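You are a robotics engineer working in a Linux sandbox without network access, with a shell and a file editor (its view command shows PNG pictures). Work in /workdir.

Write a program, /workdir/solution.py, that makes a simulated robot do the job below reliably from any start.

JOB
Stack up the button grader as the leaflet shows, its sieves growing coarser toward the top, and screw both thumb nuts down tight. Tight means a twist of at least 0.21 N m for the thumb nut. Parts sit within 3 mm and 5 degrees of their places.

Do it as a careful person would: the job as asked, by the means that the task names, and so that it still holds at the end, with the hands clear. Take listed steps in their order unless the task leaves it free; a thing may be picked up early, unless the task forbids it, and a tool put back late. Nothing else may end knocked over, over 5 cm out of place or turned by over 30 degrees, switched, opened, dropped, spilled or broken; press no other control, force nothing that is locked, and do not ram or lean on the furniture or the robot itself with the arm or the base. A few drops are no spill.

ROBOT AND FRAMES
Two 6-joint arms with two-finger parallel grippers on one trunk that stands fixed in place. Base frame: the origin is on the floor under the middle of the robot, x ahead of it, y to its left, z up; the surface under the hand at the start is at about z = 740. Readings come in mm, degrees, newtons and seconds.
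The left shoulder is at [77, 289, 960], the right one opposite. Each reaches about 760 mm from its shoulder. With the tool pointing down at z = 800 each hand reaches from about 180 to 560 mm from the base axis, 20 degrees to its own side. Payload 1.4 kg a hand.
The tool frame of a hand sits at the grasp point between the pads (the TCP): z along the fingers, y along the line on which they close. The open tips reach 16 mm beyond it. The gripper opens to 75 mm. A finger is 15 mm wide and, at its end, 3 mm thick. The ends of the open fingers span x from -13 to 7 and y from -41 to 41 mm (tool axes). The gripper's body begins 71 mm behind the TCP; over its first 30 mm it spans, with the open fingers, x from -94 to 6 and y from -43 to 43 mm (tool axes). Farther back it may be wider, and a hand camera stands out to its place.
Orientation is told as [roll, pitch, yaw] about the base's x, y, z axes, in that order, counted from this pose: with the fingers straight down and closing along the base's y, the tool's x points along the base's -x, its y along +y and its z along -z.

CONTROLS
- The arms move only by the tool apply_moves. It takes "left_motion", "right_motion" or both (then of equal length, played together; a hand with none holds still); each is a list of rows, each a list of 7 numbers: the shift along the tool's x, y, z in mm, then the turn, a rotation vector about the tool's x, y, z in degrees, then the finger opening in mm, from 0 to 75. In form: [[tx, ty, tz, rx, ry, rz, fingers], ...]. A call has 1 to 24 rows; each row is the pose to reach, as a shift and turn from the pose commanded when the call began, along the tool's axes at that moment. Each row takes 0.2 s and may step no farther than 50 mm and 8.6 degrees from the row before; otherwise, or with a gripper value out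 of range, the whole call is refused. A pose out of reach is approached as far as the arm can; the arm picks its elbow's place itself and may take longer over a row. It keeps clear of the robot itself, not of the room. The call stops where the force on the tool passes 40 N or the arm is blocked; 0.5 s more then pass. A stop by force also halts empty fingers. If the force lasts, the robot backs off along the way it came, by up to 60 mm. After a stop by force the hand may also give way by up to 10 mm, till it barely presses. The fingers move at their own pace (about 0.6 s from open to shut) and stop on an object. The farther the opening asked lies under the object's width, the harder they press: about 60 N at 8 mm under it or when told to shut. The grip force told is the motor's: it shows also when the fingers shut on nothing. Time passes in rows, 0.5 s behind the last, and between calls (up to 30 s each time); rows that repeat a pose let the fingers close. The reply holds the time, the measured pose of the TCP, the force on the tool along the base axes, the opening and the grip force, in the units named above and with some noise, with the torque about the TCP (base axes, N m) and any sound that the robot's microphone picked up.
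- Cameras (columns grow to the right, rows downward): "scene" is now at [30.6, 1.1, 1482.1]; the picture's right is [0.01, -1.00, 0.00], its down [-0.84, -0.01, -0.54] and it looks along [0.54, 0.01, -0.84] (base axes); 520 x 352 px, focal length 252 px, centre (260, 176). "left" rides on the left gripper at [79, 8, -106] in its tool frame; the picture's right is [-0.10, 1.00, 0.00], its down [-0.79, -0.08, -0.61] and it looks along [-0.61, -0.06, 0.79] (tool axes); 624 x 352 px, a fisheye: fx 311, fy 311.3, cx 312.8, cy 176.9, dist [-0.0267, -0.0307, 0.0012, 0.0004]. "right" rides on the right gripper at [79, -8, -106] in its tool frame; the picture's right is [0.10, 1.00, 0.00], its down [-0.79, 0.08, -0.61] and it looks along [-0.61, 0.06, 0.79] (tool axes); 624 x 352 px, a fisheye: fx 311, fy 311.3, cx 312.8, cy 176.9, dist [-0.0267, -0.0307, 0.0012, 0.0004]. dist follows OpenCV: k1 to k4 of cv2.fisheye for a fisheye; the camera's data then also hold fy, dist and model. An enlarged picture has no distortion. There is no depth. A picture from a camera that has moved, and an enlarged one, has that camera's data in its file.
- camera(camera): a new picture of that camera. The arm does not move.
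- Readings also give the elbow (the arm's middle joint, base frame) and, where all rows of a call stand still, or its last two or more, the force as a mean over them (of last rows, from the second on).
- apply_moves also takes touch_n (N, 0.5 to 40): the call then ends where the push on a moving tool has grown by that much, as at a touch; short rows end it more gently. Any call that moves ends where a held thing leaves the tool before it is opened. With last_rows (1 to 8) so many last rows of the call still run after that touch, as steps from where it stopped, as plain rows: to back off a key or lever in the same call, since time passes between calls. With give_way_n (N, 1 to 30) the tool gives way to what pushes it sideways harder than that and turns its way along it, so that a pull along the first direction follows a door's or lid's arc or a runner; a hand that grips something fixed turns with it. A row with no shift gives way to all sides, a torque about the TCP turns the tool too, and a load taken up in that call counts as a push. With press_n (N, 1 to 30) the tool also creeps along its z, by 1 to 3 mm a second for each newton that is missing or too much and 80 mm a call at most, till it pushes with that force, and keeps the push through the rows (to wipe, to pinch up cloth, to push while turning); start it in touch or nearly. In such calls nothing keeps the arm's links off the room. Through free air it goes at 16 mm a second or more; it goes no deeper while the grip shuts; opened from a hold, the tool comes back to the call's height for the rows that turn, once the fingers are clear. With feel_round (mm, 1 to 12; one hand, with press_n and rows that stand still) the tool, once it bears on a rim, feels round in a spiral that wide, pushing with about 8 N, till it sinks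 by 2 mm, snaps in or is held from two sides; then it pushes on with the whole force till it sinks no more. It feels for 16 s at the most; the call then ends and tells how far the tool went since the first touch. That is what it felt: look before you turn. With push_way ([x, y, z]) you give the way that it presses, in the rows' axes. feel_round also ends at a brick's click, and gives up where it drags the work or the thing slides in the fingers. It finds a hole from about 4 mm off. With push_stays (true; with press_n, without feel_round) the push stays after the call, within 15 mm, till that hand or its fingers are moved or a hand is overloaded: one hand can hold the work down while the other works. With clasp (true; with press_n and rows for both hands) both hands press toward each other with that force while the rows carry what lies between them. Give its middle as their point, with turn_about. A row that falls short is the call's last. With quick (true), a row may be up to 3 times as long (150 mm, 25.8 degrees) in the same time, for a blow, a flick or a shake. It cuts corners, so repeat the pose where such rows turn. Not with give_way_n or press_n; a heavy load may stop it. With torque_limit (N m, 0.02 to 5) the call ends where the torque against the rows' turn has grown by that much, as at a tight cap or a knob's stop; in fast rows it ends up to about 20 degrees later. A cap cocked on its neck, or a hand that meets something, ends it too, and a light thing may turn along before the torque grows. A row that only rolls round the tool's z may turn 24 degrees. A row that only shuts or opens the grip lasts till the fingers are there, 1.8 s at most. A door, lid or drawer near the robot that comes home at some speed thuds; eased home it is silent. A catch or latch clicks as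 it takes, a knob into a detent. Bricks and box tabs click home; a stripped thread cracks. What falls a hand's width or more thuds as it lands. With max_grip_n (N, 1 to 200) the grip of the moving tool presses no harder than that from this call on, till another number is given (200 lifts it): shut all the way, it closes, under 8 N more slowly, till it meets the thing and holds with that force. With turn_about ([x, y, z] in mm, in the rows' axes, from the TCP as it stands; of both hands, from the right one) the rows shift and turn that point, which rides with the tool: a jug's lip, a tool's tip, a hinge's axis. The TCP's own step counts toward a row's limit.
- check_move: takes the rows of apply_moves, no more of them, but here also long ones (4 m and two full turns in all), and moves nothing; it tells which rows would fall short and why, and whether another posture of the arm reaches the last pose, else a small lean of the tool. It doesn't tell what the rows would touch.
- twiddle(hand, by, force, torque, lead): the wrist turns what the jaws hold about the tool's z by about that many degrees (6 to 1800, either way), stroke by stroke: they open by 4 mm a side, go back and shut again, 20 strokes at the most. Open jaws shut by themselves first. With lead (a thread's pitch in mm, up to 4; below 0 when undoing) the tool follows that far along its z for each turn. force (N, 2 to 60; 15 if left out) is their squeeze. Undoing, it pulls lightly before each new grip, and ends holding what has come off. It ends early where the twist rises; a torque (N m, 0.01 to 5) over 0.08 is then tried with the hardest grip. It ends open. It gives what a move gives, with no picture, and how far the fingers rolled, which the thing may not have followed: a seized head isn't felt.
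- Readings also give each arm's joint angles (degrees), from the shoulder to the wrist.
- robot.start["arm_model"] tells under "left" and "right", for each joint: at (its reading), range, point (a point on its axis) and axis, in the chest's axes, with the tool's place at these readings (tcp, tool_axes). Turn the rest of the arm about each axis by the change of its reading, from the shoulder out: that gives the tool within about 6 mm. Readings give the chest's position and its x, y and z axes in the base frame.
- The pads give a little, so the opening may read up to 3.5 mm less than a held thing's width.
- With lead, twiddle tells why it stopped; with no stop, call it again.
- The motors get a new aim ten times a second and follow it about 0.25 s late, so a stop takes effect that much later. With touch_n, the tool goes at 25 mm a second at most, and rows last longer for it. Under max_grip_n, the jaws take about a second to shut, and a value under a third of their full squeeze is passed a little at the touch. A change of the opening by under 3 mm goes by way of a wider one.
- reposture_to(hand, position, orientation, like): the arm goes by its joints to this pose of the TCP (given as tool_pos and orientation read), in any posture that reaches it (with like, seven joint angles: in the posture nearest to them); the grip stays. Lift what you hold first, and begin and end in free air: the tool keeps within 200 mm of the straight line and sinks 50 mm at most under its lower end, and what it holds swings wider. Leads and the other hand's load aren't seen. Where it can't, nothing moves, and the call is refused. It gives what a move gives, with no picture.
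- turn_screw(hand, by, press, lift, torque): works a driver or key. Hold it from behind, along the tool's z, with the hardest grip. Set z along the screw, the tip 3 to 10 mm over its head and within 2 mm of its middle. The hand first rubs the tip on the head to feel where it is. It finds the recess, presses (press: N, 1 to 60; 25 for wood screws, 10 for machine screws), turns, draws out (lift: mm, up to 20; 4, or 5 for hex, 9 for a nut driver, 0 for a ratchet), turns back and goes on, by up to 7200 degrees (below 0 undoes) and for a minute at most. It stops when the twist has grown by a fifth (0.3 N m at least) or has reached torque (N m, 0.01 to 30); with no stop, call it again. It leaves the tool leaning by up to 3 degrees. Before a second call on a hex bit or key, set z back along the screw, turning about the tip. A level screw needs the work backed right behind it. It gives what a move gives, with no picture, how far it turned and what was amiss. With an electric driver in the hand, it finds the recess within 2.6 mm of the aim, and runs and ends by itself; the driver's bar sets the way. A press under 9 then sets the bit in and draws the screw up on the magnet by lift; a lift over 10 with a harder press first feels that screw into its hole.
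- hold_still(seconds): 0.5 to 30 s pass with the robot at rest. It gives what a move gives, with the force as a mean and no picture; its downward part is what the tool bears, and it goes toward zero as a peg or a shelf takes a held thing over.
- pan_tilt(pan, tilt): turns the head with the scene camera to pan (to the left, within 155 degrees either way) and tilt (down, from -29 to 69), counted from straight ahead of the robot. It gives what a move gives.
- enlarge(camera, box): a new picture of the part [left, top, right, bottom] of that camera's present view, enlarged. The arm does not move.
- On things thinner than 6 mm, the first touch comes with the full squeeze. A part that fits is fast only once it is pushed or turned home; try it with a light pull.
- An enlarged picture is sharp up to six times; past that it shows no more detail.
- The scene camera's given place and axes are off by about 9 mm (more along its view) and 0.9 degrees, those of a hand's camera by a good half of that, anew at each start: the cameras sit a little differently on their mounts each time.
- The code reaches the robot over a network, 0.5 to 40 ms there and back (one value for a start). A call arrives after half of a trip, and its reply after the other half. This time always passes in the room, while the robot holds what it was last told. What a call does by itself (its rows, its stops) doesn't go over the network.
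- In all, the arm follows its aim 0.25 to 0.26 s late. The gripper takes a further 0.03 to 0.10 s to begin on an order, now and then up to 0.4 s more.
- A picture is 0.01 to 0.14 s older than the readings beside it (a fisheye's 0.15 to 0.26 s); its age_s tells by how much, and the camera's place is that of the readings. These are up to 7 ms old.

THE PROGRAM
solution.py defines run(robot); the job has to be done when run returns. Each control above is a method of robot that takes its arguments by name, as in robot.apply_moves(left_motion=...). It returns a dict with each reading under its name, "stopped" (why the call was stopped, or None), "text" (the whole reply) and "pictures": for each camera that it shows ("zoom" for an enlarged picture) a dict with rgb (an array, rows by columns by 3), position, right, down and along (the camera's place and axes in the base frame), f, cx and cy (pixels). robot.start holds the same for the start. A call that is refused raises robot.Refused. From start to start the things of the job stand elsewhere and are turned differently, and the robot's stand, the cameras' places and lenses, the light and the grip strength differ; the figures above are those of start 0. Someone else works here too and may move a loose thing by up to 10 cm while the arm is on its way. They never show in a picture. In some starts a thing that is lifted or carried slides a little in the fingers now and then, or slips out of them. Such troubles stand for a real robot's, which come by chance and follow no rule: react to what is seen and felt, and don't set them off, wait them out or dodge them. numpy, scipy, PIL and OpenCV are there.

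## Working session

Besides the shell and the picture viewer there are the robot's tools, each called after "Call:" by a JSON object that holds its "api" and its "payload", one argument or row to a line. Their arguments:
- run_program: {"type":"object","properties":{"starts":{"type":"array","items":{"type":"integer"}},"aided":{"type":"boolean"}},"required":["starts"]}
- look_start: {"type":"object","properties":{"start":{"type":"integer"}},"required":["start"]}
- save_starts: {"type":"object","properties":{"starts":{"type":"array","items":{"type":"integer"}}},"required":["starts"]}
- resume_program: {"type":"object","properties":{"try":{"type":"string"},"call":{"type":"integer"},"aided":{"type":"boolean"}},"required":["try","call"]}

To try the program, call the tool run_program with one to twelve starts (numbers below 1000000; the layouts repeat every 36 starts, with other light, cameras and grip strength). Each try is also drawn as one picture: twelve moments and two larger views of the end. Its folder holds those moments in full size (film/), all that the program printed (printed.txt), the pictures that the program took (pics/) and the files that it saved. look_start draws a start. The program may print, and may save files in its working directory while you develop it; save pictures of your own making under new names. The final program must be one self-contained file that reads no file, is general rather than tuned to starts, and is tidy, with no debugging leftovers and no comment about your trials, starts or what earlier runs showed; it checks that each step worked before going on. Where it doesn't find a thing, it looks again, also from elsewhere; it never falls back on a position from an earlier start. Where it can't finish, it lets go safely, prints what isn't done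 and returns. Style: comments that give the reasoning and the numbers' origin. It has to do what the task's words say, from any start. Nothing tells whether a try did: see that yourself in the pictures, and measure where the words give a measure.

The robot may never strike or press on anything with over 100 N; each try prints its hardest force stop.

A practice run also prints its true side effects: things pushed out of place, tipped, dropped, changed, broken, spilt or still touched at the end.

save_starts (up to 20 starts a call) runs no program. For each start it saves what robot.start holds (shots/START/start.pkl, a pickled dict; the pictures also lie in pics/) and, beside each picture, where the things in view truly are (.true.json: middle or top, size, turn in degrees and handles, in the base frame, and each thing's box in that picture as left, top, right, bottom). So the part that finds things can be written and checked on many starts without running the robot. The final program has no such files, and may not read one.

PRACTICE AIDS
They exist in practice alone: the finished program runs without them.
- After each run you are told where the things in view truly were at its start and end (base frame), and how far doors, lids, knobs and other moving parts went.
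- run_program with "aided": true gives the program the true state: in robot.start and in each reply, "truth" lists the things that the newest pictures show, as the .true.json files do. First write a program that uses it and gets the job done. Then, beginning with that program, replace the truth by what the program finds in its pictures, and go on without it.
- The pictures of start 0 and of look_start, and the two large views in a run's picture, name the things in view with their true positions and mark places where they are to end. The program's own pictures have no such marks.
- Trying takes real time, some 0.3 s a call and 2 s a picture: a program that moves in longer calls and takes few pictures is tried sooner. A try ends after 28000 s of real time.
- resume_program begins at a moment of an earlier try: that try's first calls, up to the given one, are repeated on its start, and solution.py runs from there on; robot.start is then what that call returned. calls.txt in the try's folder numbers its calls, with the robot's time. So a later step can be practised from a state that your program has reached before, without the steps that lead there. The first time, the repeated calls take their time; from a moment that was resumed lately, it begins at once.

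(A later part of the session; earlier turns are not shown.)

```bash
cd /workdir; cat dev/src/50_job.py | sed -n 1,420p
```

```text
# ----------------------------------------------------------------------------------- the job

# Poses that turn every joint both ways over the work, to learn an arm's errors from:
# (x, y and heading toward the arm's own side, pitch, finger opening).
VIEWS = ((330, 200, -5, 0, 75), (390, 90, -65, 12, 40), (400, 200, 15, 20, 15),
         (300, 110, -35, 0, 55))
LOOKOUTS = ((510, 230, -50, 22, 75), (330, 220, -70, 0, 75), (400, 300, 10, 0, 75))
SEATED = 1.9    # a part caught on a rim or a rod's tip stands at least 2.4 mm too high
# Under a push the soft wrist slides a caught part ahead by half the overshoot. To find the hole,
# the part is drawn back across it, and then round it: (ahead, aside).
WIGGLE = ([(ahead, 0) for ahead in (1.5, 3, 1.5, 0, -1.5, -3, -4.5, -6, -7, -5, -3)]
          + [(-1 - 2 * math.cos(a), 2 * math.sin(a)) for a in np.radians(range(36, 361, 36))]
          + [(-1, 0)])
# Tight is 0.21 N m, and a reading of the twist scatters by 0.07. With three times the scatter to
# spare, this is what one reading has to show, or the mean of three.
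TWIST, MEAN_TWIST = 0.44, 0.33


class Wrench:
    """A hand at a nut that is on its rod. It turns the nut by swinging about the rod."""

    def __init__(self, nut, grip, ends):
        self.nut, self.grip, self.arm = nut, grip, grip.arm
        self.heading, (self.low, self.high) = grip.heading, ends

    def goal(self, heading):
        return faced(self.nut.pose(), [heading])[0] @ self.grip.hold

    def swing(self, heading, free=True):
        way = np.linspace(self.heading, heading, int(abs(heading - self.heading) / 7) + 2)[1:]
        self.arm.drive([self.goal(step) for step in way], free=free)
        self.heading = heading

    def stroke(self, angle, step, squeeze):
        """Grip and turn clockwise, which is down the thread; yields the moments read on the way."""
        self.swing(self.high)
        self.arm.take(self.nut.name, NUT.handling.width, squeeze)
        count = math.ceil(angle / step)
        for _ in range(count):
            self.nut.value = raised(self.nut.value, -THREAD * angle / count / 360)
            self.swing(self.heading - angle / count, free=False)
            NOTE('  turn', self.heading, self.arm.reply[self.arm.name + '_moment'][2], NUTS())
            yield self.arm.reply[self.arm.name + '_moment'][2]

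    def let_go(self):
        self.arm.grip(NUT.handling.width + NUT.handling.play)

    def leave(self):
        self.swing(self.grip.heading)
        self.arm.leave()


class Job:
    def __init__(self, robot):
        self.robot, self.belief = robot, Belief()
        self.base = Part(self.belief, 'base', BASE)
        self.stack = [Part(self.belief, *entry) for entry in STACK]
        self.parts, self.nuts = [self.base, *self.stack], self.stack[-2:]
        self.arms = [Arm(robot, self.belief, name) for name in ('left', 'right')]
        self.eyes, self.room = Eyes(robot, self.belief, self.parts), Room(self.parts, self.arms)
        self.eyes.grippers = [arm.hand for arm in self.arms]
        self.planner = Planner(self.room)
        self.idle = [[], []]        # the moments read while each nut spun freely
        self.scene, self.aim, self.tight = None, None, []

    # ---- looking

    def begin(self):
        for arm in self.arms:
            arm.park()
        self.robot.pan_tilt(pan=0, tilt=60)
        picture = self.robot.camera(camera='scene')['pictures']['scene']
        self.scene = Camera(self.belief, 'scene', picture, None, camera_pose(picture),
                            [6, 6, 10, 0.7, 0.7, 0.7])
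        self.survey()
        self.room.map(self.eyes)

    def search(self, sights):
        """Large parts first, and the lid before the pan, which it could be taken for."""
        for part in sorted(self.parts, key=lambda p: (p.shape is not LID, -p.shape.radius)):
            if not part.known:
                self.eyes.find(part, sights)
        NOTE('search: missing', [p.name for p in self.parts if not p.known]); TRUTH(self); LOST(self)

    def survey(self):
        """With the arms out of the way, look over the table for the parts that are not known."""
        for arm in self.arms:
            self.park(arm)
        tile = np.array(list(itertools.product((-170, 170), (-200, 200), [TABLE])))
        sights = [self.eyes.shoot(self.scene, tile + [x, y, 0])
                  for x in (340, 620) for y in (0, -330, 330)]
        if self.eyes.table is None:
            self.eyes.map_table(sights)
        self.search(sights)

    def peer(self, arm, x, y, heading, pitch, opening):
        """A wide hand picture from above the rods."""
        arm.opening = opening
        self.travel(arm, pose([x, arm.side * y, 960], aimed(arm.side * heading, pitch)))
        arm.call('hold_still', seconds=0.5)
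        corners = carry(arm.camera.pose(), [(-0.62, -0.62, 1), (0.62, 0.62, 1)])
        return self.eyes.shoot(arm.camera, corners)

    def locate(self, *parts):
        """Look for whatever is not known; the base and these parts have to be found.

        What the grader hides from the head, a free hand may see from the side.
        """
        def missing():
            return [part.name for part in (self.base, *parts) if not part.known]

        if not all(part.known for part in self.parts):
            self.survey()
        for arm, view in itertools.product(self.arms, LOOKOUTS):
            if missing() and not arm.held:
                self.search([self.peer(arm, *view)])
        if missing():
            raise Trouble(f'the {missing()[0]} is not to be found')

    def calibrate(self, arm):
        for view in VIEWS:
            sight, saved = self.peer(arm, *view), self.belief.save()
            if self.eyes.absorb(sight, [arm.hand])[arm.hand] < GOOD_FIT:
                self.belief.restore(saved)
            self.eyes.study(sight)
        TRUTH(self)

    def look(self, arm, *parts):
        """A hand picture of some parts; it lags, so the arm rests first."""
        arm.call('hold_still', seconds=0.5)
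        if arm.held and not arm.spans(arm.held.shape.handling.width):
            raise Trouble(f'the {arm.held.name} has left the fingers')
        return self.eyes.study(self.eyes.shoot(arm.camera, self.eyes.around(parts, 20)), parts)

    def look_at_grader(self, arm, *parts):
        """Before a hand goes in among the rods: is the grader, if in view, still where it was?"""
        fits = [found for part, found in self.look(arm, self.base, *parts).items()
                if part is self.base or part.seated]
        self.base.known = any(fits) or not fits
        if not self.base.known:
            raise Trouble('the base is not where it was seen')

    # ---- moving

    def travel(self, arm, goal):
        """Only one arm is ever over the table."""
        if goal is not arm.berth:
            self.park(self.arms[arm is self.arms[0]])
        arm.drive(self.room.route(arm, goal))

    def park(self, arm):
        if not arm.parked:
            self.travel(arm, arm.berth)
            arm.park()

    def come(self, grip, goal):
        """Go to where the way down to a goal begins, and note it as the way out again."""
        top, self.aim = backed(goal, grip.rise, grip.slant), (grip.arm, goal)
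        self.travel(grip.arm, top)
        grip.arm.way_out = top

    # ---- taking and leaving parts

    def pick(self, part, grip):
        arm, handling = grip.arm, part.shape.handling
        NOTE('PICK', part.name, grip.cost, arm.name, round(tilt_of(grip.hold @ pose(axes=DOWN))), grip[3:])

        def grasp(height=0):
            place = part.pose()
            turned = grip.heading - yaw_of(place)
            turned = 180 * round(turned / 180) if part.shape is BAR else turned
            return backed(place @ spin(turned) @ grip.hold, height, grip.slant)

        arm.opening = opening_for(handling, grip.hold)
        self.come(grip, grasp())
        for height in (min(50, grip.rise), 24):
            arm.go(grasp(height))
            if not self.look(arm, part).get(part):
                part.known = False
                raise Trouble(f'the {part.name} is not where it was seen')
        arm.land(grasp(), 20, 2.0)
        arm.take(part.name, handling.width, handling.squeeze)
        NOTE('gripped', part.name, arm.width, arm.reply[arm.name + '_grip_force'], gap(arm.pose(), grasp())); TRUTH(self, [part])
        # The pads square the part up across the fingers; along them it stays as it stood.
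        slip = (inverse(grasp()) @ arm.pose())[:3, 3] * [1, 0, 1]
        part.put(arm.hand, inverse(grip.hold @ pose(slip)),
                 [1.5 if handling.aside else 0.7, 0.5, 0.7, 1.5, 1.5, 1.5])
        arm.held = part
        arm.leave()
        seen = self.look(arm, part)
        NOTE('in hand', seen.get(part), gap(inverse(grip.hold), part.value)); TRUTH(self, [part])

    def leaving(self, arm, place):
        """The best way to leave the held part at a place."""
        return self.room.best_end(arm, arm.held, inverse(arm.held.value), place)

    def release(self, arm, parent, value, sigma):
        """Open, and look whether the part stays put; gives whether it was seen."""
        part, arm.held = arm.held, None
        part.put(parent, value, sigma)
        arm.grip(part.shape.handling.width + part.shape.handling.play)
        arm.go(raised(arm.pose(), 24), 10, free=False)
        seen = self.look(arm, part).get(part)
        NOTE('released', part.name, seen, gap(value, part.value)); TRUTH(self, [part, self.base])
        arm.leave()
        return seen

    def set_down(self, arm, place):
        """Leave the held part on the table."""
        part, grip = arm.held, self.leaving(arm, place)
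        if grip.arm is None:
            raise Trouble(f'the {part.name} cannot be set down as it is held')
        place = faced(place, [grip.heading])[0]
        self.come(grip, place @ grip.hold)
        arm.go(raised(place @ grip.hold, 28))
        self.look(arm, part)
        arm.sink(raised(place, -1) @ inverse(part.value), 24, free=False)
        part.known = self.release(arm, None, levelled(part.pose()), sliding(1.5, 1.5))

    def relay(self, part, sites, cost=np.inf):
        """Move a part off the base's sites, if it can then be seated for well under this cost."""
        grip, place, later = self.planner.relay(
            part, sites, lambda place: self.room.best_grip(part, [part.pose(), place], rough=True))
        if max(later + 1.5, grip.cost) < cost:
            self.pick(part, grip)
            self.set_down(grip.arm, place)
            self.locate(part)

    def set_in(self, arm, seat):
        """Bring the held part over its seat on the base, and set it in."""
        part, entry = arm.held, arm.held.shape.handling.entry
        grip = self.leaving(arm, self.base.pose() @ seat)
        NOTE('place heading', grip.heading, grip.cost)
        if grip.arm is None:
            raise Trouble(f'the {part.name} cannot be seated as it is held')
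        seat = seat @ spin(grip.heading - yaw_of(self.base.pose() @ seat))
        below = max((other for other in self.stack if other.seated), default=self.base,
                    key=lambda other: other.level - length(other.value[:2, 3] - seat[:2, 3]))

        def goal(ahead, aside, up):
            return self.base.pose() @ seat @ pose([ahead, aside, up]) @ inverse(part.value)

        def miss():
            return gap(self.base.pose() @ seat, part.pose())

        def ease(aside, up):
            """Lower the part to some height over its seat; tells whether it got there."""
            arm.sink(goal(-0.5, aside, up), max(miss()[2] - up - 2, 1), free=False)
            NOTE('down', up, OWN(miss(), self.base.pose() @ seat), arm.reply[arm.name + '_wrist_force'])
            if miss()[2] > up + 2.6:
                arm.drive([goal(x, aside + y, up - 1) for x, y in WIGGLE], free=False)
                NOTE('wiggled', OWN(miss(), self.base.pose() @ seat), arm.reply[arm.name + '_wrist_force'])
            return miss()[2] < up + 1.5 + SEATED

        self.come(grip, goal(0, 0, 0))
        self.look_at_grader(arm, part)
        for aside in (0, 0, 1.5, -1.5):
            arm.go(goal(0, 0, entry + 20))
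            NOTE('seen', SEEN(self.look(arm, part, below)), miss()); TRUTH(self, [part, below])
            arm.land(goal(0, aside, entry + 6), 12, 1.3)
            NOTE('seen', SEEN(self.look(arm, part, below)), miss()); TRUTH(self, [part, below])
            if ease(aside, -1.5) if entry < 5 else ease(aside, entry - 5) and ease(0, -1.5):
                self.look(arm, part, below)
                NOTE('down seen', OWN(miss(), self.base.pose() @ seat)); TRUTH(self, [part, below])
                if miss()[2] < SEATED:
                    break
        else:
            raise Trouble(f'the {part.name} does not go into its seat')
        seen = self.release(arm, self.base, seat, [0.5, 0.5, 1.0, 1.2, 1.2, 0.5])
        # A nut is fast on its thread by now; whether it comes down is watched later on.
        if seen and part.shape is not NUT and (miss()[2] > SEATED + 0.5 or length(miss()[:2]) > 3):
            raise Trouble(f'the {part.name} does not sit right')
        part.put(self.base, seat, [0.25, 0.25, 0.4 if part.shape is NUT else 0.1, 0.1, 0.1, 0.3])
        part.seated = True

    def fit(self, part):
        """Bring a part to its seat from wherever it is."""
        self.locate(part)
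        holder = next((arm for arm in self.arms if arm.held is part), None)
        if holder:
            seat = min(self.planner.free_seats(part),
                       key=lambda seat: self.leaving(holder, self.base.pose() @ seat).cost)
            return self.set_in(holder, seat)
        grip, seat = self.planner.fitting(part, part.pose())
        if grip.cost > 2 * AWKWARD:
            self.relay(part, [self.base.pose()], grip.cost)
            grip, seat = self.planner.fitting(part, part.pose())
        if grip.arm is None:
            raise Trouble(f'no hand can bring the {part.name} to its seat')
        self.pick(part, grip)
        self.set_in(grip.arm, seat)

    # ---- making room

    def drag(self, rod, step):
        """Slide the bare base over the table by a rod."""
        grip, handling = self.planner.rod_grip(rod, step), BASE.handling
        NOTE('DRAG', rod, step, grip.cost, grip.arm and (grip.arm.name, round(tilt_of(grip.hold @ pose(axes=DOWN))), grip[3:]))
        if grip.arm is None:
            raise Trouble('no hand can take the base by its rod')
        arm = grip.arm

        def grasp(height=0):
            foot = faced(self.base.pose() @ pose([rod, 0, 0]), [grip.heading])[0]
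            return backed(foot @ grip.hold, height, grip.slant)

        arm.opening = handling.width + handling.play
        self.come(grip, grasp())
        self.look_at_grader(arm)
        arm.go(grasp(30))
        self.look(arm, self.base)
        arm.land(grasp(), 24, 2.5)
        arm.take('rod', handling.width, handling.squeeze)
        start = arm.pose()
        # The base takes some 5 N to slide, and the arm would trail by 15 mm for that.
        arm.drive([shifted(start, share * step) for share in np.linspace(0, 1, 24)],
                  force=5 * unit(step), free=False)
        NOTE('dragged', gap(start, arm.pose()), arm.reply[arm.name + '_wrist_force'], NUTS())
        arm.go(arm.pose(), free=False)
        self.base.value = dragged(self.base.pose(), rod, gap(start, arm.pose())[:3])
        self.base.loosen(sliding(4, 4))
        arm.grip(handling.width + handling.play)
        arm.way_out = backed(arm.pose(), grip.rise, grip.slant)
        arm.leave()
        self.look_at_grader(arm)
        TRUTH(self, [self.base])

    def prepare(self):
        """While the base is still bare, mend all that would be out of reach later on."""
        self.locate(*self.stack)
        drag = self.planner.best_drag()
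        sites = [self.base.pose(), *(drag[2] if drag else [])]
        for part in self.planner.in_the_way(sites) if drag else []:
            self.relay(part, sites)
        for part in self.stack:
            with self.planner.rehearsal(sites[-1], part):
                cost = self.planner.fitting(part, part.pose())[0].cost
            NOTE('rehearsed', part.name, cost)
            if cost > AWKWARD:
                self.relay(part, sites, cost)
        if drag:
            self.drag(*drag[:2])

    # ---- the nuts

    def clearance(self, nut):
        """How far a nut still stands above its collar."""
        collar = min((part for part in self.stack if part.shape is COLLAR),
                     key=lambda part: length(part.value[:3, 3] - nut.value[:3, 3]))
        return nut.value[2, 3] - collar.value[2, 3] - COLLAR.height

    def watch(self, wrench):
        """The strokes may have nudged the base, and the pads may have slipped on the nut."""
        self.base.loosen(sliding(0.4, 0.25))
        wrench.nut.loosen([0, 0, 0.12, 0, 0, 0])
        before = self.clearance(wrench.nut)
        seen = self.look(wrench.arm, wrench.nut)
        NOTE('watch', SEEN(seen), before, self.clearance(wrench.nut)); TRUTH(self, [wrench.nut, self.base])

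    def reach(self, nut):
        """Bring an open hand round a nut that is on its rod."""
        self.locate()
        grip, ends = self.room.best_sweep(nut.pose())
        NOTE('SWEEP', grip.cost, grip.arm and (grip.arm.name, round(tilt_of(grip.hold @ pose(axes=DOWN))), grip[3:]), ends)
        if grip.arm is None:
            raise Trouble('no hand can turn a thumb nut where it is')
        wrench = Wrench(nut, grip, ends)
        grip.arm.opening = NUT.handling.width + NUT.handling.play
        self.come(grip, wrench.goal(grip.heading))
        self.look_at_grader(grip.arm, nut)
        grip.arm.sink(wrench.goal(grip.heading), 24)
        self.watch(wrench)
        return wrench

    def run_down(self, nut):
        """Spin a nut down till it is half a millimetre above its collar, and no farther.

        The rods stand outside the lid's rim, so a nut that is tightened alone tips the bar over
        that rim and lifts its other end seven times as far.
        """
        wrench, turned = self.reach(nut), 0
        for _ in range(90):
            angle = min(wrench.high - wrench.low, (self.clearance(nut) - 0.5) / THREAD * 360)
            if angle < 15:
                return wrench.leave()
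            self.idle[self.nuts.index(nut)] += wrench.stroke(angle, 50, 20)
            wrench.let_go()
            turned += angle
            if turned > 280:
                wrench.swing(wrench.grip.heading)
                self.watch(wrench)
                turned = 0
        raise Trouble('a thumb nut does not come down its thread')

    def resists(self, wrench, swing):
        """One firm stroke in small steps, which ends as soon as the nut is tight.

        What the arm read while it spun the nut freely is its own friction, and does not count.
        """
        idle, twists = max(0.1, np.median(self.idle[self.nuts.index(wrench.nut)] or [0])), []
        for moment in wrench.stroke(swing, 8, 45):
            twists.append(moment - idle)
            tight = twists[-1] >= TWIST or sum(twists[-3:]) >= 3 * MEAN_TWIST
            if tight:
                break
        wrench.let_go()
        NOTE('TWIST', np.array(twists[-3:]), 'idle', idle, self.clearance(wrench.nut))
        return tight

    def tighten(self):
        """Turn the nuts by turns, a third of a turn at a time, till both are tight.

        Tightening one nut only ever adds to the load on the other.
        """
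        for nut in self.nuts * 8:
            if nut not in self.tight:
                wrench = self.reach(nut)
                swing = min(wrench.high - wrench.low, 120)
```

```bash
cd /workdir; cat dev/src/50_job.py | sed -n 420,510p; cat dev/harness.py
```

```text
                swing = min(wrench.high - wrench.low, 120)
                if any(self.resists(wrench, swing) for _ in range(round(120 / swing))):
                    self.tight.append(nut)
                wrench.leave()
        if len(self.tight) < 2:
            raise Trouble('a thumb nut does not get tight')

    # ---- the whole

    def recover(self, keep):
        """After a mishap: get the hands free, and unless told to keep it, put down any load."""
        for arm in self.arms:
            part = arm.held
            if part and not arm.spans(part.shape.handling.width):
                arm.held, part.known = None, False
                part.put(None, levelled(part.pose()), np.zeros(6))
            if not arm.held and arm.opening == 0:
                arm.grip(min(75, max(arm.width, 15) + 14))
            arm.leave()
            if arm.held and not keep:
                self.locate()
                place = self.planner.relay(part, [self.base.pose()],
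                                           lambda place: self.leaving(arm, place))[1]
                if place is not None:
                    self.set_down(arm, place)

    def persist(self, step, *arguments):
        """Do a step, and after a mishap do it again from whatever state that has left."""
        self.room.shunned = []
        for attempt in range(7):
            try:
                if attempt:
                    self.recover(keep=attempt % 2)
                return step(*arguments)
            except (Trouble, self.robot.Refused) as mishap:
                print(f'Mishap: {mishap}.')
                self.room.shunned += [self.aim] if self.aim else []
                NOTE('TROUBLE', mishap); CHECKPOINT(self)
        raise Trouble('the same step has failed seven times')

    def do(self):
        if self.scene is None:
            self.persist(self.begin)
            for arm in self.arms:
                self.persist(self.calibrate, arm)
            CHECKPOINT(self)
        if not self.stack[0].seated:
            self.persist(self.prepare)
        for part in self.stack:
            if not part.seated:
                CHECKPOINT(self)
                self.persist(self.fit, part)
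            if part.shape is NUT and self.clearance(part) > 1:
                self.persist(self.run_down, part)
        CHECKPOINT(self)
        self.persist(self.tighten)

    def withdraw(self):
        """Whatever has happened, leave nothing in the hands and the hands beside the table."""
        for _ in range(3):
            with suppress(Trouble, self.robot.Refused):
                self.recover(keep=False)
                for arm in self.arms:
                    self.park(arm)
                return

    def undone(self):
        """What is not done, with a last look from the head at whether the stack stands."""
        faults = [f'the {part.name} is not in place' for part in self.stack if not part.seated]
        faults += ['a thumb nut is not tight' for nut in self.nuts if nut not in self.tight]
        if not faults:
            found = self.eyes.study(self.eyes.shoot(self.scene, self.eyes.around([self.base], 10)))
            NOTE('last look', SEEN(found))
            if sum(found.values()) < len(found) / 2:
                faults.append('the grader does not look as it should')
        return faults


def run(robot):
    job = JOB(robot)
    try:
        job.do()
    except Trouble as trouble:
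        print(f'Giving up: {trouble}.')
    finally:
        job.withdraw()
    faults = job.undone()
    print(f"Not done: {'; '.join(faults)}." if faults else 'The grader is stacked up and tight.')


# ============================== development harness (never part of the final program)
import os, pickle, time, traceback, sys
np.set_printoptions(precision=2, suppress=True, linewidth=200)
class H: pass
H.n = 0; H.log = []; H.truth = None; H.pic = 0; H.out = None; H.t = 0; H.job = None; H.dir = '.'
def NOTE(*a):
    if H.out is None: H.out = open(H.dir + '/notes.txt', 'w')
    print(f'[{H.n} {H.t:.0f}s]', *[round(float(x), 2) if isinstance(x, (float, np.floating)) else x for x in a], file=H.out, flush=True)
TN = {'base': 'grader base', 'lid': 'grader lid'}
def TRUTH(job, only=None):
    if not H.truth: return
    out = []
    for p in job.parts:
        if not p.known or (only and p not in only): continue
        c = carry(p.pose(), [[0, 0, p.shape.height / 2]])[0]
        ts = [t for t in H.truth if t['name'] == TN.get(p.name, p.name)]
        if not ts: continue
        t = min(ts, key=lambda t: length(np.array(t['centre']) - c)); d = c - t['centre']
        out.append(f"{p.name[:4]}({d[0]:.1f},{d[1]:.1f},{d[2]:.1f}" + (f" t{t['tilt']}" if t.get('tilt') else '') + ')')
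    NOTE('  err', ' '.join(out))
def SEEN(d): return ' '.join(p.name[:4] + ('' if v else '!') for p, v in d.items())
def OWN(m, seat): return np.r_[m[:3] @ seat[:3, :3], m[3:] @ seat[:3, :3]]
def LOST(job):
    for n in {TN.get(p.name, p.name) for p in job.parts if not p.known}:
        NOTE('  lost', n, [(t['centre'], t.get('tilt'), t.get('yaw')) for t in H.truth or [] if t['name'] == n])
def NUTS():
    if not H.truth: return ''
    return ' '.join(f"{t['name'][:3]}({t['centre'][0]:.0f},{t['centre'][1]:.0f},{t['centre'][2]:.0f} y{t['yaw']:.0f} t{t['tilt']})" for t in H.truth if t['name'] in ('thumb nut', 'collar', 'grader base') and t['centre'][2] > 800)
class Spy:
    def __init__(s, robot): s.r = robot; s.start = robot.start; s.Refused = robot.Refused
    def __getattr__(s, name):
        if name.startswith('__') or name == 'r': raise AttributeError(name)
        def f(**k):
            try: r = getattr(s.r, name)(**k)
            except s.r.Refused as e:
                NOTE('REFUSED', name, e); H.log.append((name, k, str(e))); raise
            H.n += 1; H.t = r.get('t', H.t)
            if r.get('truth'): H.truth = r['truth']
            if 'pictures' in r and r['pictures']:
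                H.rgb = list(r['pictures'].values())[0]['rgb']; H.pic += 1
            for ln in r.get('text', '').split('\n'):
                if name not in ('enlarge', 'camera') and not ln.startswith(('t:', 'left_', 'right_', 'chest', 'head pan', 'left joints', 'right joints')) and ln.strip(): NOTE('  TEXT', ln[:300])
            H.log.append((name, k, r)); return r
        return f
import io, base64, zlib
RESUME = None
def _consts():
    c = {'BASE': BASE, 'LID': LID, 'BAR': BAR, 'COLLAR': COLLAR, 'NUT': NUT}
    c.update({f'T{k}': e[1] for k, e in enumerate(STACK[:5])}); return c
def ENCODE(job):
    ids = {id(v): k for k, v in _consts().items()}
    for a in job.arms:
        if hasattr(a, 'reply'): a.reply = {k: v for k, v in a.reply.items() if k != 'pictures'}
    seen = {}
    def enc(o):
        if isinstance(o, Spy): return ('@', 'robot')
        if id(o) in ids: return ('@', ids[id(o)])
        if isinstance(o, (list, tuple)): return ('L' if isinstance(o, list) else 'T', [enc(x) for x in o]) if o is not job.parts else ('P', 0)
        if globals().get(type(o).__name__) is type(o) and hasattr(o, '__dict__'):
            if id(o) in seen: return ('R', id(o))
            seen[id(o)] = 1
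            return ('O', id(o), type(o).__name__, {k: enc(v) for k, v in o.__dict__.items()})
        return ('V', o)
    return enc(job), [id(p) for p in job.parts], H.n, H.pic
def CHECKPOINT(job):
    data = ENCODE(job)
    open(f'{H.dir}/ck_{H.n}.bin', 'wb').write(zlib.compress(pickle.dumps(data))); NOTE('CHECKPOINT', H.n)
def JOB(robot):
    if not RESUME: return Job(robot)
    return DECODE(pickle.loads(zlib.decompress(base64.b64decode(RESUME))), robot)
def DECODE(blob, robot):
    data, pids, H.n0, H.pic = blob
    objs, parts, c = {}, [], dict(_consts(), robot=robot)
    def dec(e):
        k = e[0]
        if k == '@': return c[e[1]]
        if k == 'P': return parts
        if k in 'LT': return (list if k == 'L' else tuple)(dec(x) for x in e[1])
        if k == 'R': return objs[e[1]]
        if k == 'O':
            o = objs[e[1]] = object.__new__(globals()[e[2]])
            for n, v in e[3].items(): o.__dict__[n] = dec(v)
            return o
        return e[1]
    job = dec(data); parts += [objs[i] for i in pids]; H.n = H.n0
    return job
_absorb = Eyes.absorb
def absorb(self, sight, things, *a):
    sc = _absorb(self, sight, things, *a)
    sight.count = getattr(sight, 'count', 0) + 1
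    NOTE(f'  fit p{H.pic}.{sight.count} {sight.camera.name} f={sight.focal:.0f}', ' '.join(f"{getattr(t, 'name', 'hand')[:4]}={v:.2f}" for t, v in sc.items()))
    im = np.clip(sight.image, 0, 255).astype(np.uint8)[..., ::-1].copy()
    for l in self.outlines(sight, things):
        if not len(l.pixels): continue
        l.search(l.fine)
        for u, b, t, o in zip(l.pixels, l.border, l.trust, l.offsets):
            cv2.circle(im, (int(u[0] * 16), int(u[1] * 16)), 20, ((0, 255, 0) if b else (255, 255, 0)) if t > 0 and abs(o) < .7 * l.fine else (0, 0, 255), -1, cv2.LINE_AA, 4)
    os.makedirs(H.dir + '/fit', exist_ok=True); cv2.imwrite(f'{H.dir}/fit/{H.pic}.{sight.count}.jpg', im)
    return sc
Eyes.absorb = absorb
_run = run
def run(robot):
    t0 = time.process_time()
    try: _run(Spy(robot))
    except Exception: NOTE(traceback.format_exc()); print(traceback.format_exc()[-600:])
    finally:
        NOTE('cpu', time.process_time() - t0, 'pictures', H.pic)
        if H.dir == '.': pickle.dump((robot.start, H.log), open('log.pkl', 'wb'))
```

```bash
cd /workdir; cat dev/src/40_arm.py
```

```text
# ---------------------------------------------------------------------------------- the arms

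JOINTS = [0, 1, 3, 4, 5, 6]     # of the seven readings, the third is no joint
# Measured per joint, shoulder to wrist, in degrees: how far the command must lead before the
# joint gives, the middle of that dead band, how much a stop scatters, and half the play between
# motor and link. Each 100 mm of lever that the gripper's weight has adds droop and friction.
# The stiffness is in N m a degree.
FRICTION = np.array([0.23, 0.48, 0.54, 0.59, 0.41, 0.28])
BIAS = np.array([0, -0.11, -0.1, 0.06, 0.06, 0])
SCATTER = np.array([0.06, 0.2, 0.33, 0.3, 0.13, 0.12])
PLAY = np.array([0.15, 0.04, 0.025, 0.06, 0.08, 0.04])
DROOP = np.array([0, 0.14, -0.1, 0.5, 0.8, 0])
LOAD_FRICTION = np.array([0, 0.1, 0, 0, 0, 0])
STIFFNESS = np.radians([80, 80, 80, 5, 5, 5])
EASY = np.array([0, 30, 90, 30, 90, 0.0])       # mid-range posture, elbow up


class Chain:
    """The arm as its readings have it, for many postures at once."""

    def __init__(self, model, chest):
        self.axes = unit(np.array(model['axis'])[JOINTS])
        self.points = np.array(model['point'])[JOINTS] + chest
        self.zero, self.limits = np.array(model['at'])[JOINTS], np.array(model['range'])[JOINTS].T
        left, _, right = np.linalg.svd(np.array(model['tool_axes']).T)
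        self.tool = pose(np.add(model['tcp'], chest), left @ right)
        self.screws = np.zeros((6, 4, 4))
        for screw, axis, point in zip(self.screws, self.axes, self.points):
            screw[:3, :3], screw[:3, 3] = skew(axis), np.cross(point, axis)

    def forward(self, angles):
        """The tool's pose, and how it shifts and turns for a degree of each joint."""
        swing = np.radians(angles - self.zero)[..., None, None]
        steps = (np.eye(4) + np.sin(swing) * self.screws
                 + (1 - np.cos(swing)) * (self.screws @ self.screws))
        for k in range(1, 6):
            steps[..., k, :, :] = steps[..., k - 1, :, :] @ steps[..., k, :, :]
        tool = steps[..., 5, :, :] @ self.tool
        axes = (steps[..., :3, :3] @ self.axes[..., None])[..., 0]
        arms = tool[..., None, :3, 3] - carry(steps, self.points[:, None])[..., 0, :]
        return tool, np.swapaxes(np.concatenate([np.radians(np.cross(axes, arms)), axes], -1),
                                 -1, -2)

    def solve(self, goals, seed=None):
        """Joint angles for each pose by damped Newton steps; NaN where there are none."""
        angles = np.tile(EASY if seed is None else seed, (len(goals), 1))
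        if seed is None:
            wrist = carry(goals, [[-44, 0, -168]])[:, 0] - self.points[0]
            angles[:, 0] = self.axes[0, 2] * np.degrees(np.arctan2(wrist[:, 1], wrist[:, 0]))
        busy = np.arange(len(goals))
        for _ in range(30):
            tool, slopes = self.forward(angles[busy])
            miss, back = gap(tool, goals[busy]), np.swapaxes(slopes, 1, 2)
            step = np.linalg.solve(back @ slopes + 1e-3 * np.eye(6), back @ miss[..., None])[..., 0]
            step *= np.minimum(1, 20 / (abs(step).max(1, keepdims=True) + 1e-9))
            # Under 16 degrees the elbow would flip over.
            angles[busy] = np.maximum(angles[busy] + step, [-400, -400, 16, -400, 1, -400])
            busy = busy[abs(miss).max(1) > 2e-3]
            if not len(busy):
                break
        angles[busy] = np.nan
        return angles

    def strain(self, angles):
        """A cost for postures near the joints' ends, a straight elbow or a folded wrist."""
        room = np.minimum(angles - self.limits[0], self.limits[1] - angles).min(-1)
        room = np.minimum(room, angles[..., 2] - 24)
        cost = (np.exp((12 - room.clip(0)) / 6) + ((angles[..., 4] - 90) / 55) ** 4
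                + ((angles[..., 4] - 90) / 80) ** 2)
        return np.where(room > 6, cost, np.inf)


class Links:
    """The true end of an arm: its base sits askew, and its joints are offset, loose and droop.

    The spreads are those found by comparing hand pictures of the table with the readings.
    """

    def __init__(self, belief, chain):
        self.chain, self.shoulder = chain, pose(chain.points[0])
        self.root = Frame(belief, None, self.shoulder @ nudge([0, 0, -2, 0, -0.9, 0]),
                          [9, 9, 3, 0.35, 0.5, 0.35])
        self.value = np.r_[np.zeros(6), PLAY, DROOP]
        belief.enrol(self, np.r_[0.8, 0.8, 0.8, 2.2, 2.2, 2.2, 0.01 + PLAY / 3,
                                 0, 0.1, 0.2, 0.35, 0.2, 0])
        self.motors, self.slack = chain.zero.copy(), np.zeros(6)

    @staticmethod
    def corrected(value, error):
        return value + error

    def play(self):
        return np.maximum(self.value[6:12], 0.005)

    def follow(self, motors):
        """A motor that turns back first crosses the play: slack runs from -1 to 1."""
        self.slack = np.clip(self.slack + (motors - self.motors) / self.play(), -1, 1)
        self.motors = motors

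    def levers(self, angles):
        """The lever of the gripper's weight on each joint, in 100 mm."""
        tool, slopes = self.chain.forward(angles)
        weight = (tool[..., :3, :3] @ [-44, 0, -110])[..., None]
        rise = (np.degrees(slopes[..., 2, :]) + slopes[..., 3, :] * weight[..., 1, :]
                - slopes[..., 4, :] * weight[..., 0, :])
        return -rise / 100

    def bend(self, angles):
        return self.value[:6] + self.value[12:] * self.levers(angles)

    def angles(self):
        return self.motors + self.bend(self.motors) - self.value[6:12] * self.slack

    def footing(self):
        return self.root.pose() @ inverse(self.shoulder)

    def pose(self):
        return self.footing() @ self.chain.forward(self.angles())[0]

    def jacobian(self):
        tool, slopes = self.chain.forward(self.angles())
        slopes = np.kron(np.eye(2), tool[:3, :3].T) @ slopes
        result = transfer(inverse(self.shoulder) @ tool) @ self.root.jacobian()
        result[:, self.slots] += np.c_[slopes, -slopes * self.slack,
                                       slopes * self.levers(self.motors)]
        return result


def tool_reading(reply, name):
    axes = Rotation.from_euler('xyz', reply[name + '_orientation'], degrees=True).as_matrix()
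    return pose(reply[name + '_tool_pos'], axes @ DOWN)


def line_between(start, end, pace):
    """Poses on a straight way, at most pace mm apart, that ease in at the end."""
    step = gap(start, end)
    far = max(length(step[:3]), 4 * length(step[3:]))       # 4 mm count as much as a degree
    marks, stride = [far], 2.0
    while marks[-1] > stride + 1:
        marks.append(marks[-1] - stride)
        stride = min(pace, 2.5 * stride)
    return [shifted(start, step * mark / (far + 1e-9)) for mark in reversed(marks)]


class Servo:
    """Keeps track of the pose that the robot is told to hold, and of its joints' friction.

    Rows count from the commanded pose, which the robot never tells. So a Kalman filter of its
    own learns the error of that pose (six moves) and each joint's extra friction (six angles)
    from how the joints trail. Its spreads were fitted to recordings of free moves.
    """

    FRESH = np.diag(np.r_[loose(0.3, 0.3), 0.11 * FRICTION + 0.4 * LOAD_FRICTION] ** 2)
    DRIFT = np.diag(np.r_[loose(0.06, 0.01), np.zeros(6)] ** 2)
    STOP = np.diag(loose(0.33, 0.11) ** 2)

    def __init__(self, links, command):
        self.links, self.command = links, command
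        self.way, self.extra, self.cov = np.ones(6), np.zeros(6), self.FRESH.copy()

    def fade(self, kept):
        """Keep only these shares of what has been learnt."""
        self.extra *= kept[6:]
        self.cov = self.FRESH + np.outer(kept, kept) * (self.cov - self.FRESH)

    def restart(self, command, moved):
        self.command, self.way = command, np.where(abs(moved) > SCATTER, np.sign(moved), self.way)
        self.fade(np.repeat([0, 1], 6))

    def advance(self, command, moved):
        link = block_diag(transfer(inverse(self.command) @ command), np.eye(6))
        self.command, self.cov = command, link @ self.cov @ link.T + self.DRIFT
        self.fade(np.repeat([1, math.exp(-length(moved) / 150)], 6))

    def leads(self, angles):
        """For some postures in turn: the leads for friction and for play, which both depend on
        the way that a joint last moved, and which joints are still on the move at the end.
        """
        anchor, ways = self.links.angles(), []
        for posture in angles:
            change = posture - anchor
            self.way = np.where(change * self.way < -SCATTER / 3, -self.way, self.way)
            pressing = change * self.way > 0
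            anchor = np.where(pressing, posture, anchor)
            ways.append(self.way)
        friction = FRICTION + LOAD_FRICTION * abs(self.links.levers(angles)) + self.extra
        return BIAS + ways * friction, ways * self.links.play(), pressing

    def learn(self, surplus, sliding):
        """A joint that slides trails by just its lead, and no joint trails by more."""
        tool, slopes = self.links.chain.forward(self.links.motors)
        telling = sliding | (surplus * self.way > 0)
        to_joints = np.linalg.inv(np.kron(np.eye(2), tool[:3, :3].T) @ slopes)[telling]
        rows = np.c_[-to_joints, np.diag(self.way)[telling]]
        noise = to_joints @ self.STOP @ to_joints.T + np.diag(SCATTER[telling] ** 2 / 4)
        gain = self.cov @ rows.T @ np.linalg.inv(rows @ self.cov @ rows.T + noise)
        error = gain @ surplus[telling].clip(-1.5, 1.5)
        self.command, self.extra = self.command @ nudge(error[:6]), self.extra + error[6:]
        self.cov = self.cov - gain @ rows @ self.cov


class Gripper(Frame):
    """The fingers. As a parent, it holds a part."""

    shape = gripper(75.0)


class Arm:
    """One arm with its gripper and camera. Goals are true poses of the fingers."""

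    WANDER = loose(0.5, 0.1)    # what the model of Links leaves unexplained between postures

    def __init__(self, robot, belief, name):
        self.robot, self.name, self.side = robot, name, 1 if name == 'left' else -1
        start = robot.start
        self.chain = Chain(start['arm_model'][name], start['chest position'])
        self.links = Links(belief, self.chain)
        self.wander = Frame(belief, self.links, np.eye(4), self.WANDER)
        self.hand = Gripper(belief, self.wander, np.eye(4), loose(0.7, 0.25))
        self.servo, picture = Servo(self.links, tool_reading(start, name)), start['pictures'][name]
        self.camera = Camera(belief, name, picture, self.wander,
                             inverse(self.servo.command) @ camera_pose(picture),
                             [3.5, 3.5, 6.5, 0.4, 0.4, 0.4])
        self.opening, self.width, self.held, self.way_out = 75.0, 75.0, None, None
        self.berth, self.parked = pose([230, 470 * self.side, 990], aimed(40 * self.side, 0)), False

    def pose(self):
        return self.hand.pose()

    def outward(self, place):
        return unit((place[:3, 3] - self.chain.points[0]) * [1, 1, 0])

    def call(self, control, **arguments):
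        reply = getattr(self.robot, control)(**arguments)
        # The pose is read more finely than the joint angles, so they are worked out from it.
        motors = np.array(reply[self.name + '_joint angles'])[JOINTS]
        exact = self.chain.solve(tool_reading(reply, self.name)[None], motors)[0]
        motors = exact if abs(exact - motors).max() < 0.5 else motors
        travel = length(motors - self.links.motors)
        self.links.follow(motors)
        keep = math.exp(-travel / 40)
        self.wander.value = nudge(keep * gap(np.eye(4), self.wander.value))
        self.wander.loosen(self.WANDER * math.sqrt(1.01 - keep ** 2), keep)
        width = reply[self.name + '_width']
        if abs(width - self.width) > 0.4:
            self.hand.shape = gripper(max(width, 0.0))
        self.width, self.reply = width, reply
        return reply

    def reposture(self, goal, like):
        """Go by the joints to a pose as read. After it the commanded pose is known again."""
        angles = Rotation.from_matrix(goal[:3, :3] @ DOWN).as_euler('xyz', degrees=True)
        before = self.links.motors
        self.call('reposture_to', hand=self.name, position=goal[:3, 3].tolist(),
                  orientation=angles.tolist(), like=np.insert(like, 2, 0).tolist())
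        self.servo.restart(goal, self.links.motors - before)

    def play_rows(self, aims, **limits):
        """Send commanded poses, in as many rows and calls as it takes."""
        self.parked, commands = False, [self.servo.command]
        for aim in aims:
            last, step = commands[-1], gap(commands[-1], aim)
            count = int(max(length(step[:3]) / 45, length(step[3:]) / 8)) + 1    # a row's limits
            commands += [shifted(last, step * k / count) for k in range(1, count + 1)]
        for first in range(1, len(commands), 24):
            batch, before = np.array(commands[first:first + 24]), self.links.motors
            rows = [[*step, self.opening]
                    for step in gap(np.eye(4), inverse(self.servo.command) @ batch).tolist()]
            reply = self.call('apply_moves', **{self.name + '_motion': rows}, **limits)
            self.servo.advance(batch[-1], self.links.motors - before)
            if reply['stopped'] or 'out of reach' in reply['text']:
                self.servo.restart(tool_reading(reply, self.name), np.zeros(6))
                with suppress(self.robot.Refused):
                    self.reposture(self.servo.command, self.links.motors)
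                raise Trouble(f"the {self.name} arm stopped: {reply['stopped'] or 'out of reach'}")

    def grip(self, opening, force=None):
        self.opening = float(opening)
        self.play_rows([self.servo.command], **({'max_grip_n': force} if force else {}))

    def spans(self, width):
        """Whether the fingers are shut on something that thick; the pads give by up to 3.5 mm."""
        return self.opening == 0 and self.width > max(0.8, width - 4)

    def take(self, name, width, squeeze):
        before = self.opening
        self.grip(0, squeeze)
        if not self.spans(width) or self.width > before - 11:       # they have 14 mm of play
            raise Trouble(f'the fingers closed to {self.width} mm on the {name}')

    def angles_for(self, goals):
        tip = inverse(self.wander.value @ self.hand.value)
        return self.chain.solve(inverse(self.links.footing()) @ np.array(goals) @ tip)

    def poses_for(self, angles):
        tip = self.wander.value @ self.hand.value
        return self.links.footing() @ self.chain.forward(angles)[0] @ tip

    def give(self, angles, force):
        """How far the joints yield when the hand bears its load and pushes through its middle."""
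        tool, slopes = self.chain.forward(angles)
        force, middle = np.array(force, float), np.zeros(3)
        if self.held:
            force[2] += self.held.shape.handling.weight
            middle = carry(self.held.value, [[0, 0, self.held.shape.height / 2]])[0]
        moment = np.cross(tool[..., :3, :3] @ middle, force) / 1000
        return (np.degrees(force @ slopes[..., :3, :]) / 1000
                + (moment[..., None] * slopes[..., 3:, :]).sum(-2)) / STIFFNESS

    def drive(self, path, force=(0, 0, 0), free=True):
        """Follow true poses, one a row. Only moves through free air teach about the friction."""
        angles = self.angles_for(path)
        if not np.isfinite(angles).all():
            raise Trouble(f'a pose is out of the {self.name} arm\'s reach')
        leads, play, pressing = self.servo.leads(angles)
        leads += self.give(angles, force)
        aims = (angles - self.links.bend(angles) + play + leads).clip(
            self.chain.limits[0] + 0.5, self.chain.limits[1] - 0.5)
        before = self.links.motors
        self.play_rows(self.chain.forward(aims)[0])
        if free:
            self.servo.learn(aims[-1] - leads[-1] - self.links.motors,
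                             pressing & (abs(self.links.motors - before) > 2 * SCATTER))

    def go(self, goal, pace=15.0, **how):
        self.drive(line_between(self.pose(), goal, pace), **how)

    def sink(self, goal, height, **how):
        """Straight down to a goal from that high above it, slowly enough to get in line first."""
        self.drive([raised(goal, lift) for lift in np.linspace(height, 0, int(height / 3) + 2)],
                   **how)

    def land(self, goal, height, within):
        """Every stop scatters by about a millimetre, and more where joints have just turned back.

        So a stop that misses is not corrected on the spot: the hand comes down anew.
        """
        for attempt in range(3):
            if attempt:
                self.go(raised(goal, height + 4))
            self.sink(goal, height)
            miss = gap(self.pose(), goal)
            NOTE('    landed', miss)
            if length(miss[:3] * [1, 1, 0.5]) < within * (1 + attempt / 4):
                return

    def leave(self):
        """Go back up the way that the hand came down, at first straight up."""
        if self.way_out is not None:
            start, top = self.pose(), self.way_out
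            clear = raised(start, np.clip(top[2, 3] - start[2, 3], 0, 26))
            self.way_out = None
            try:
                self.drive([*line_between(clear, start, 10)[-2::-1], *line_between(clear, top, 20)])
            except Trouble:     # close to its own stand the robot takes no small steps
                self.drive([clear, top])

    def park(self):
        """Beside the table, where the arm hides nothing from the scene camera."""
        self.reposture(self.berth, self.chain.solve(self.berth[None])[0])
        self.parked = True
```

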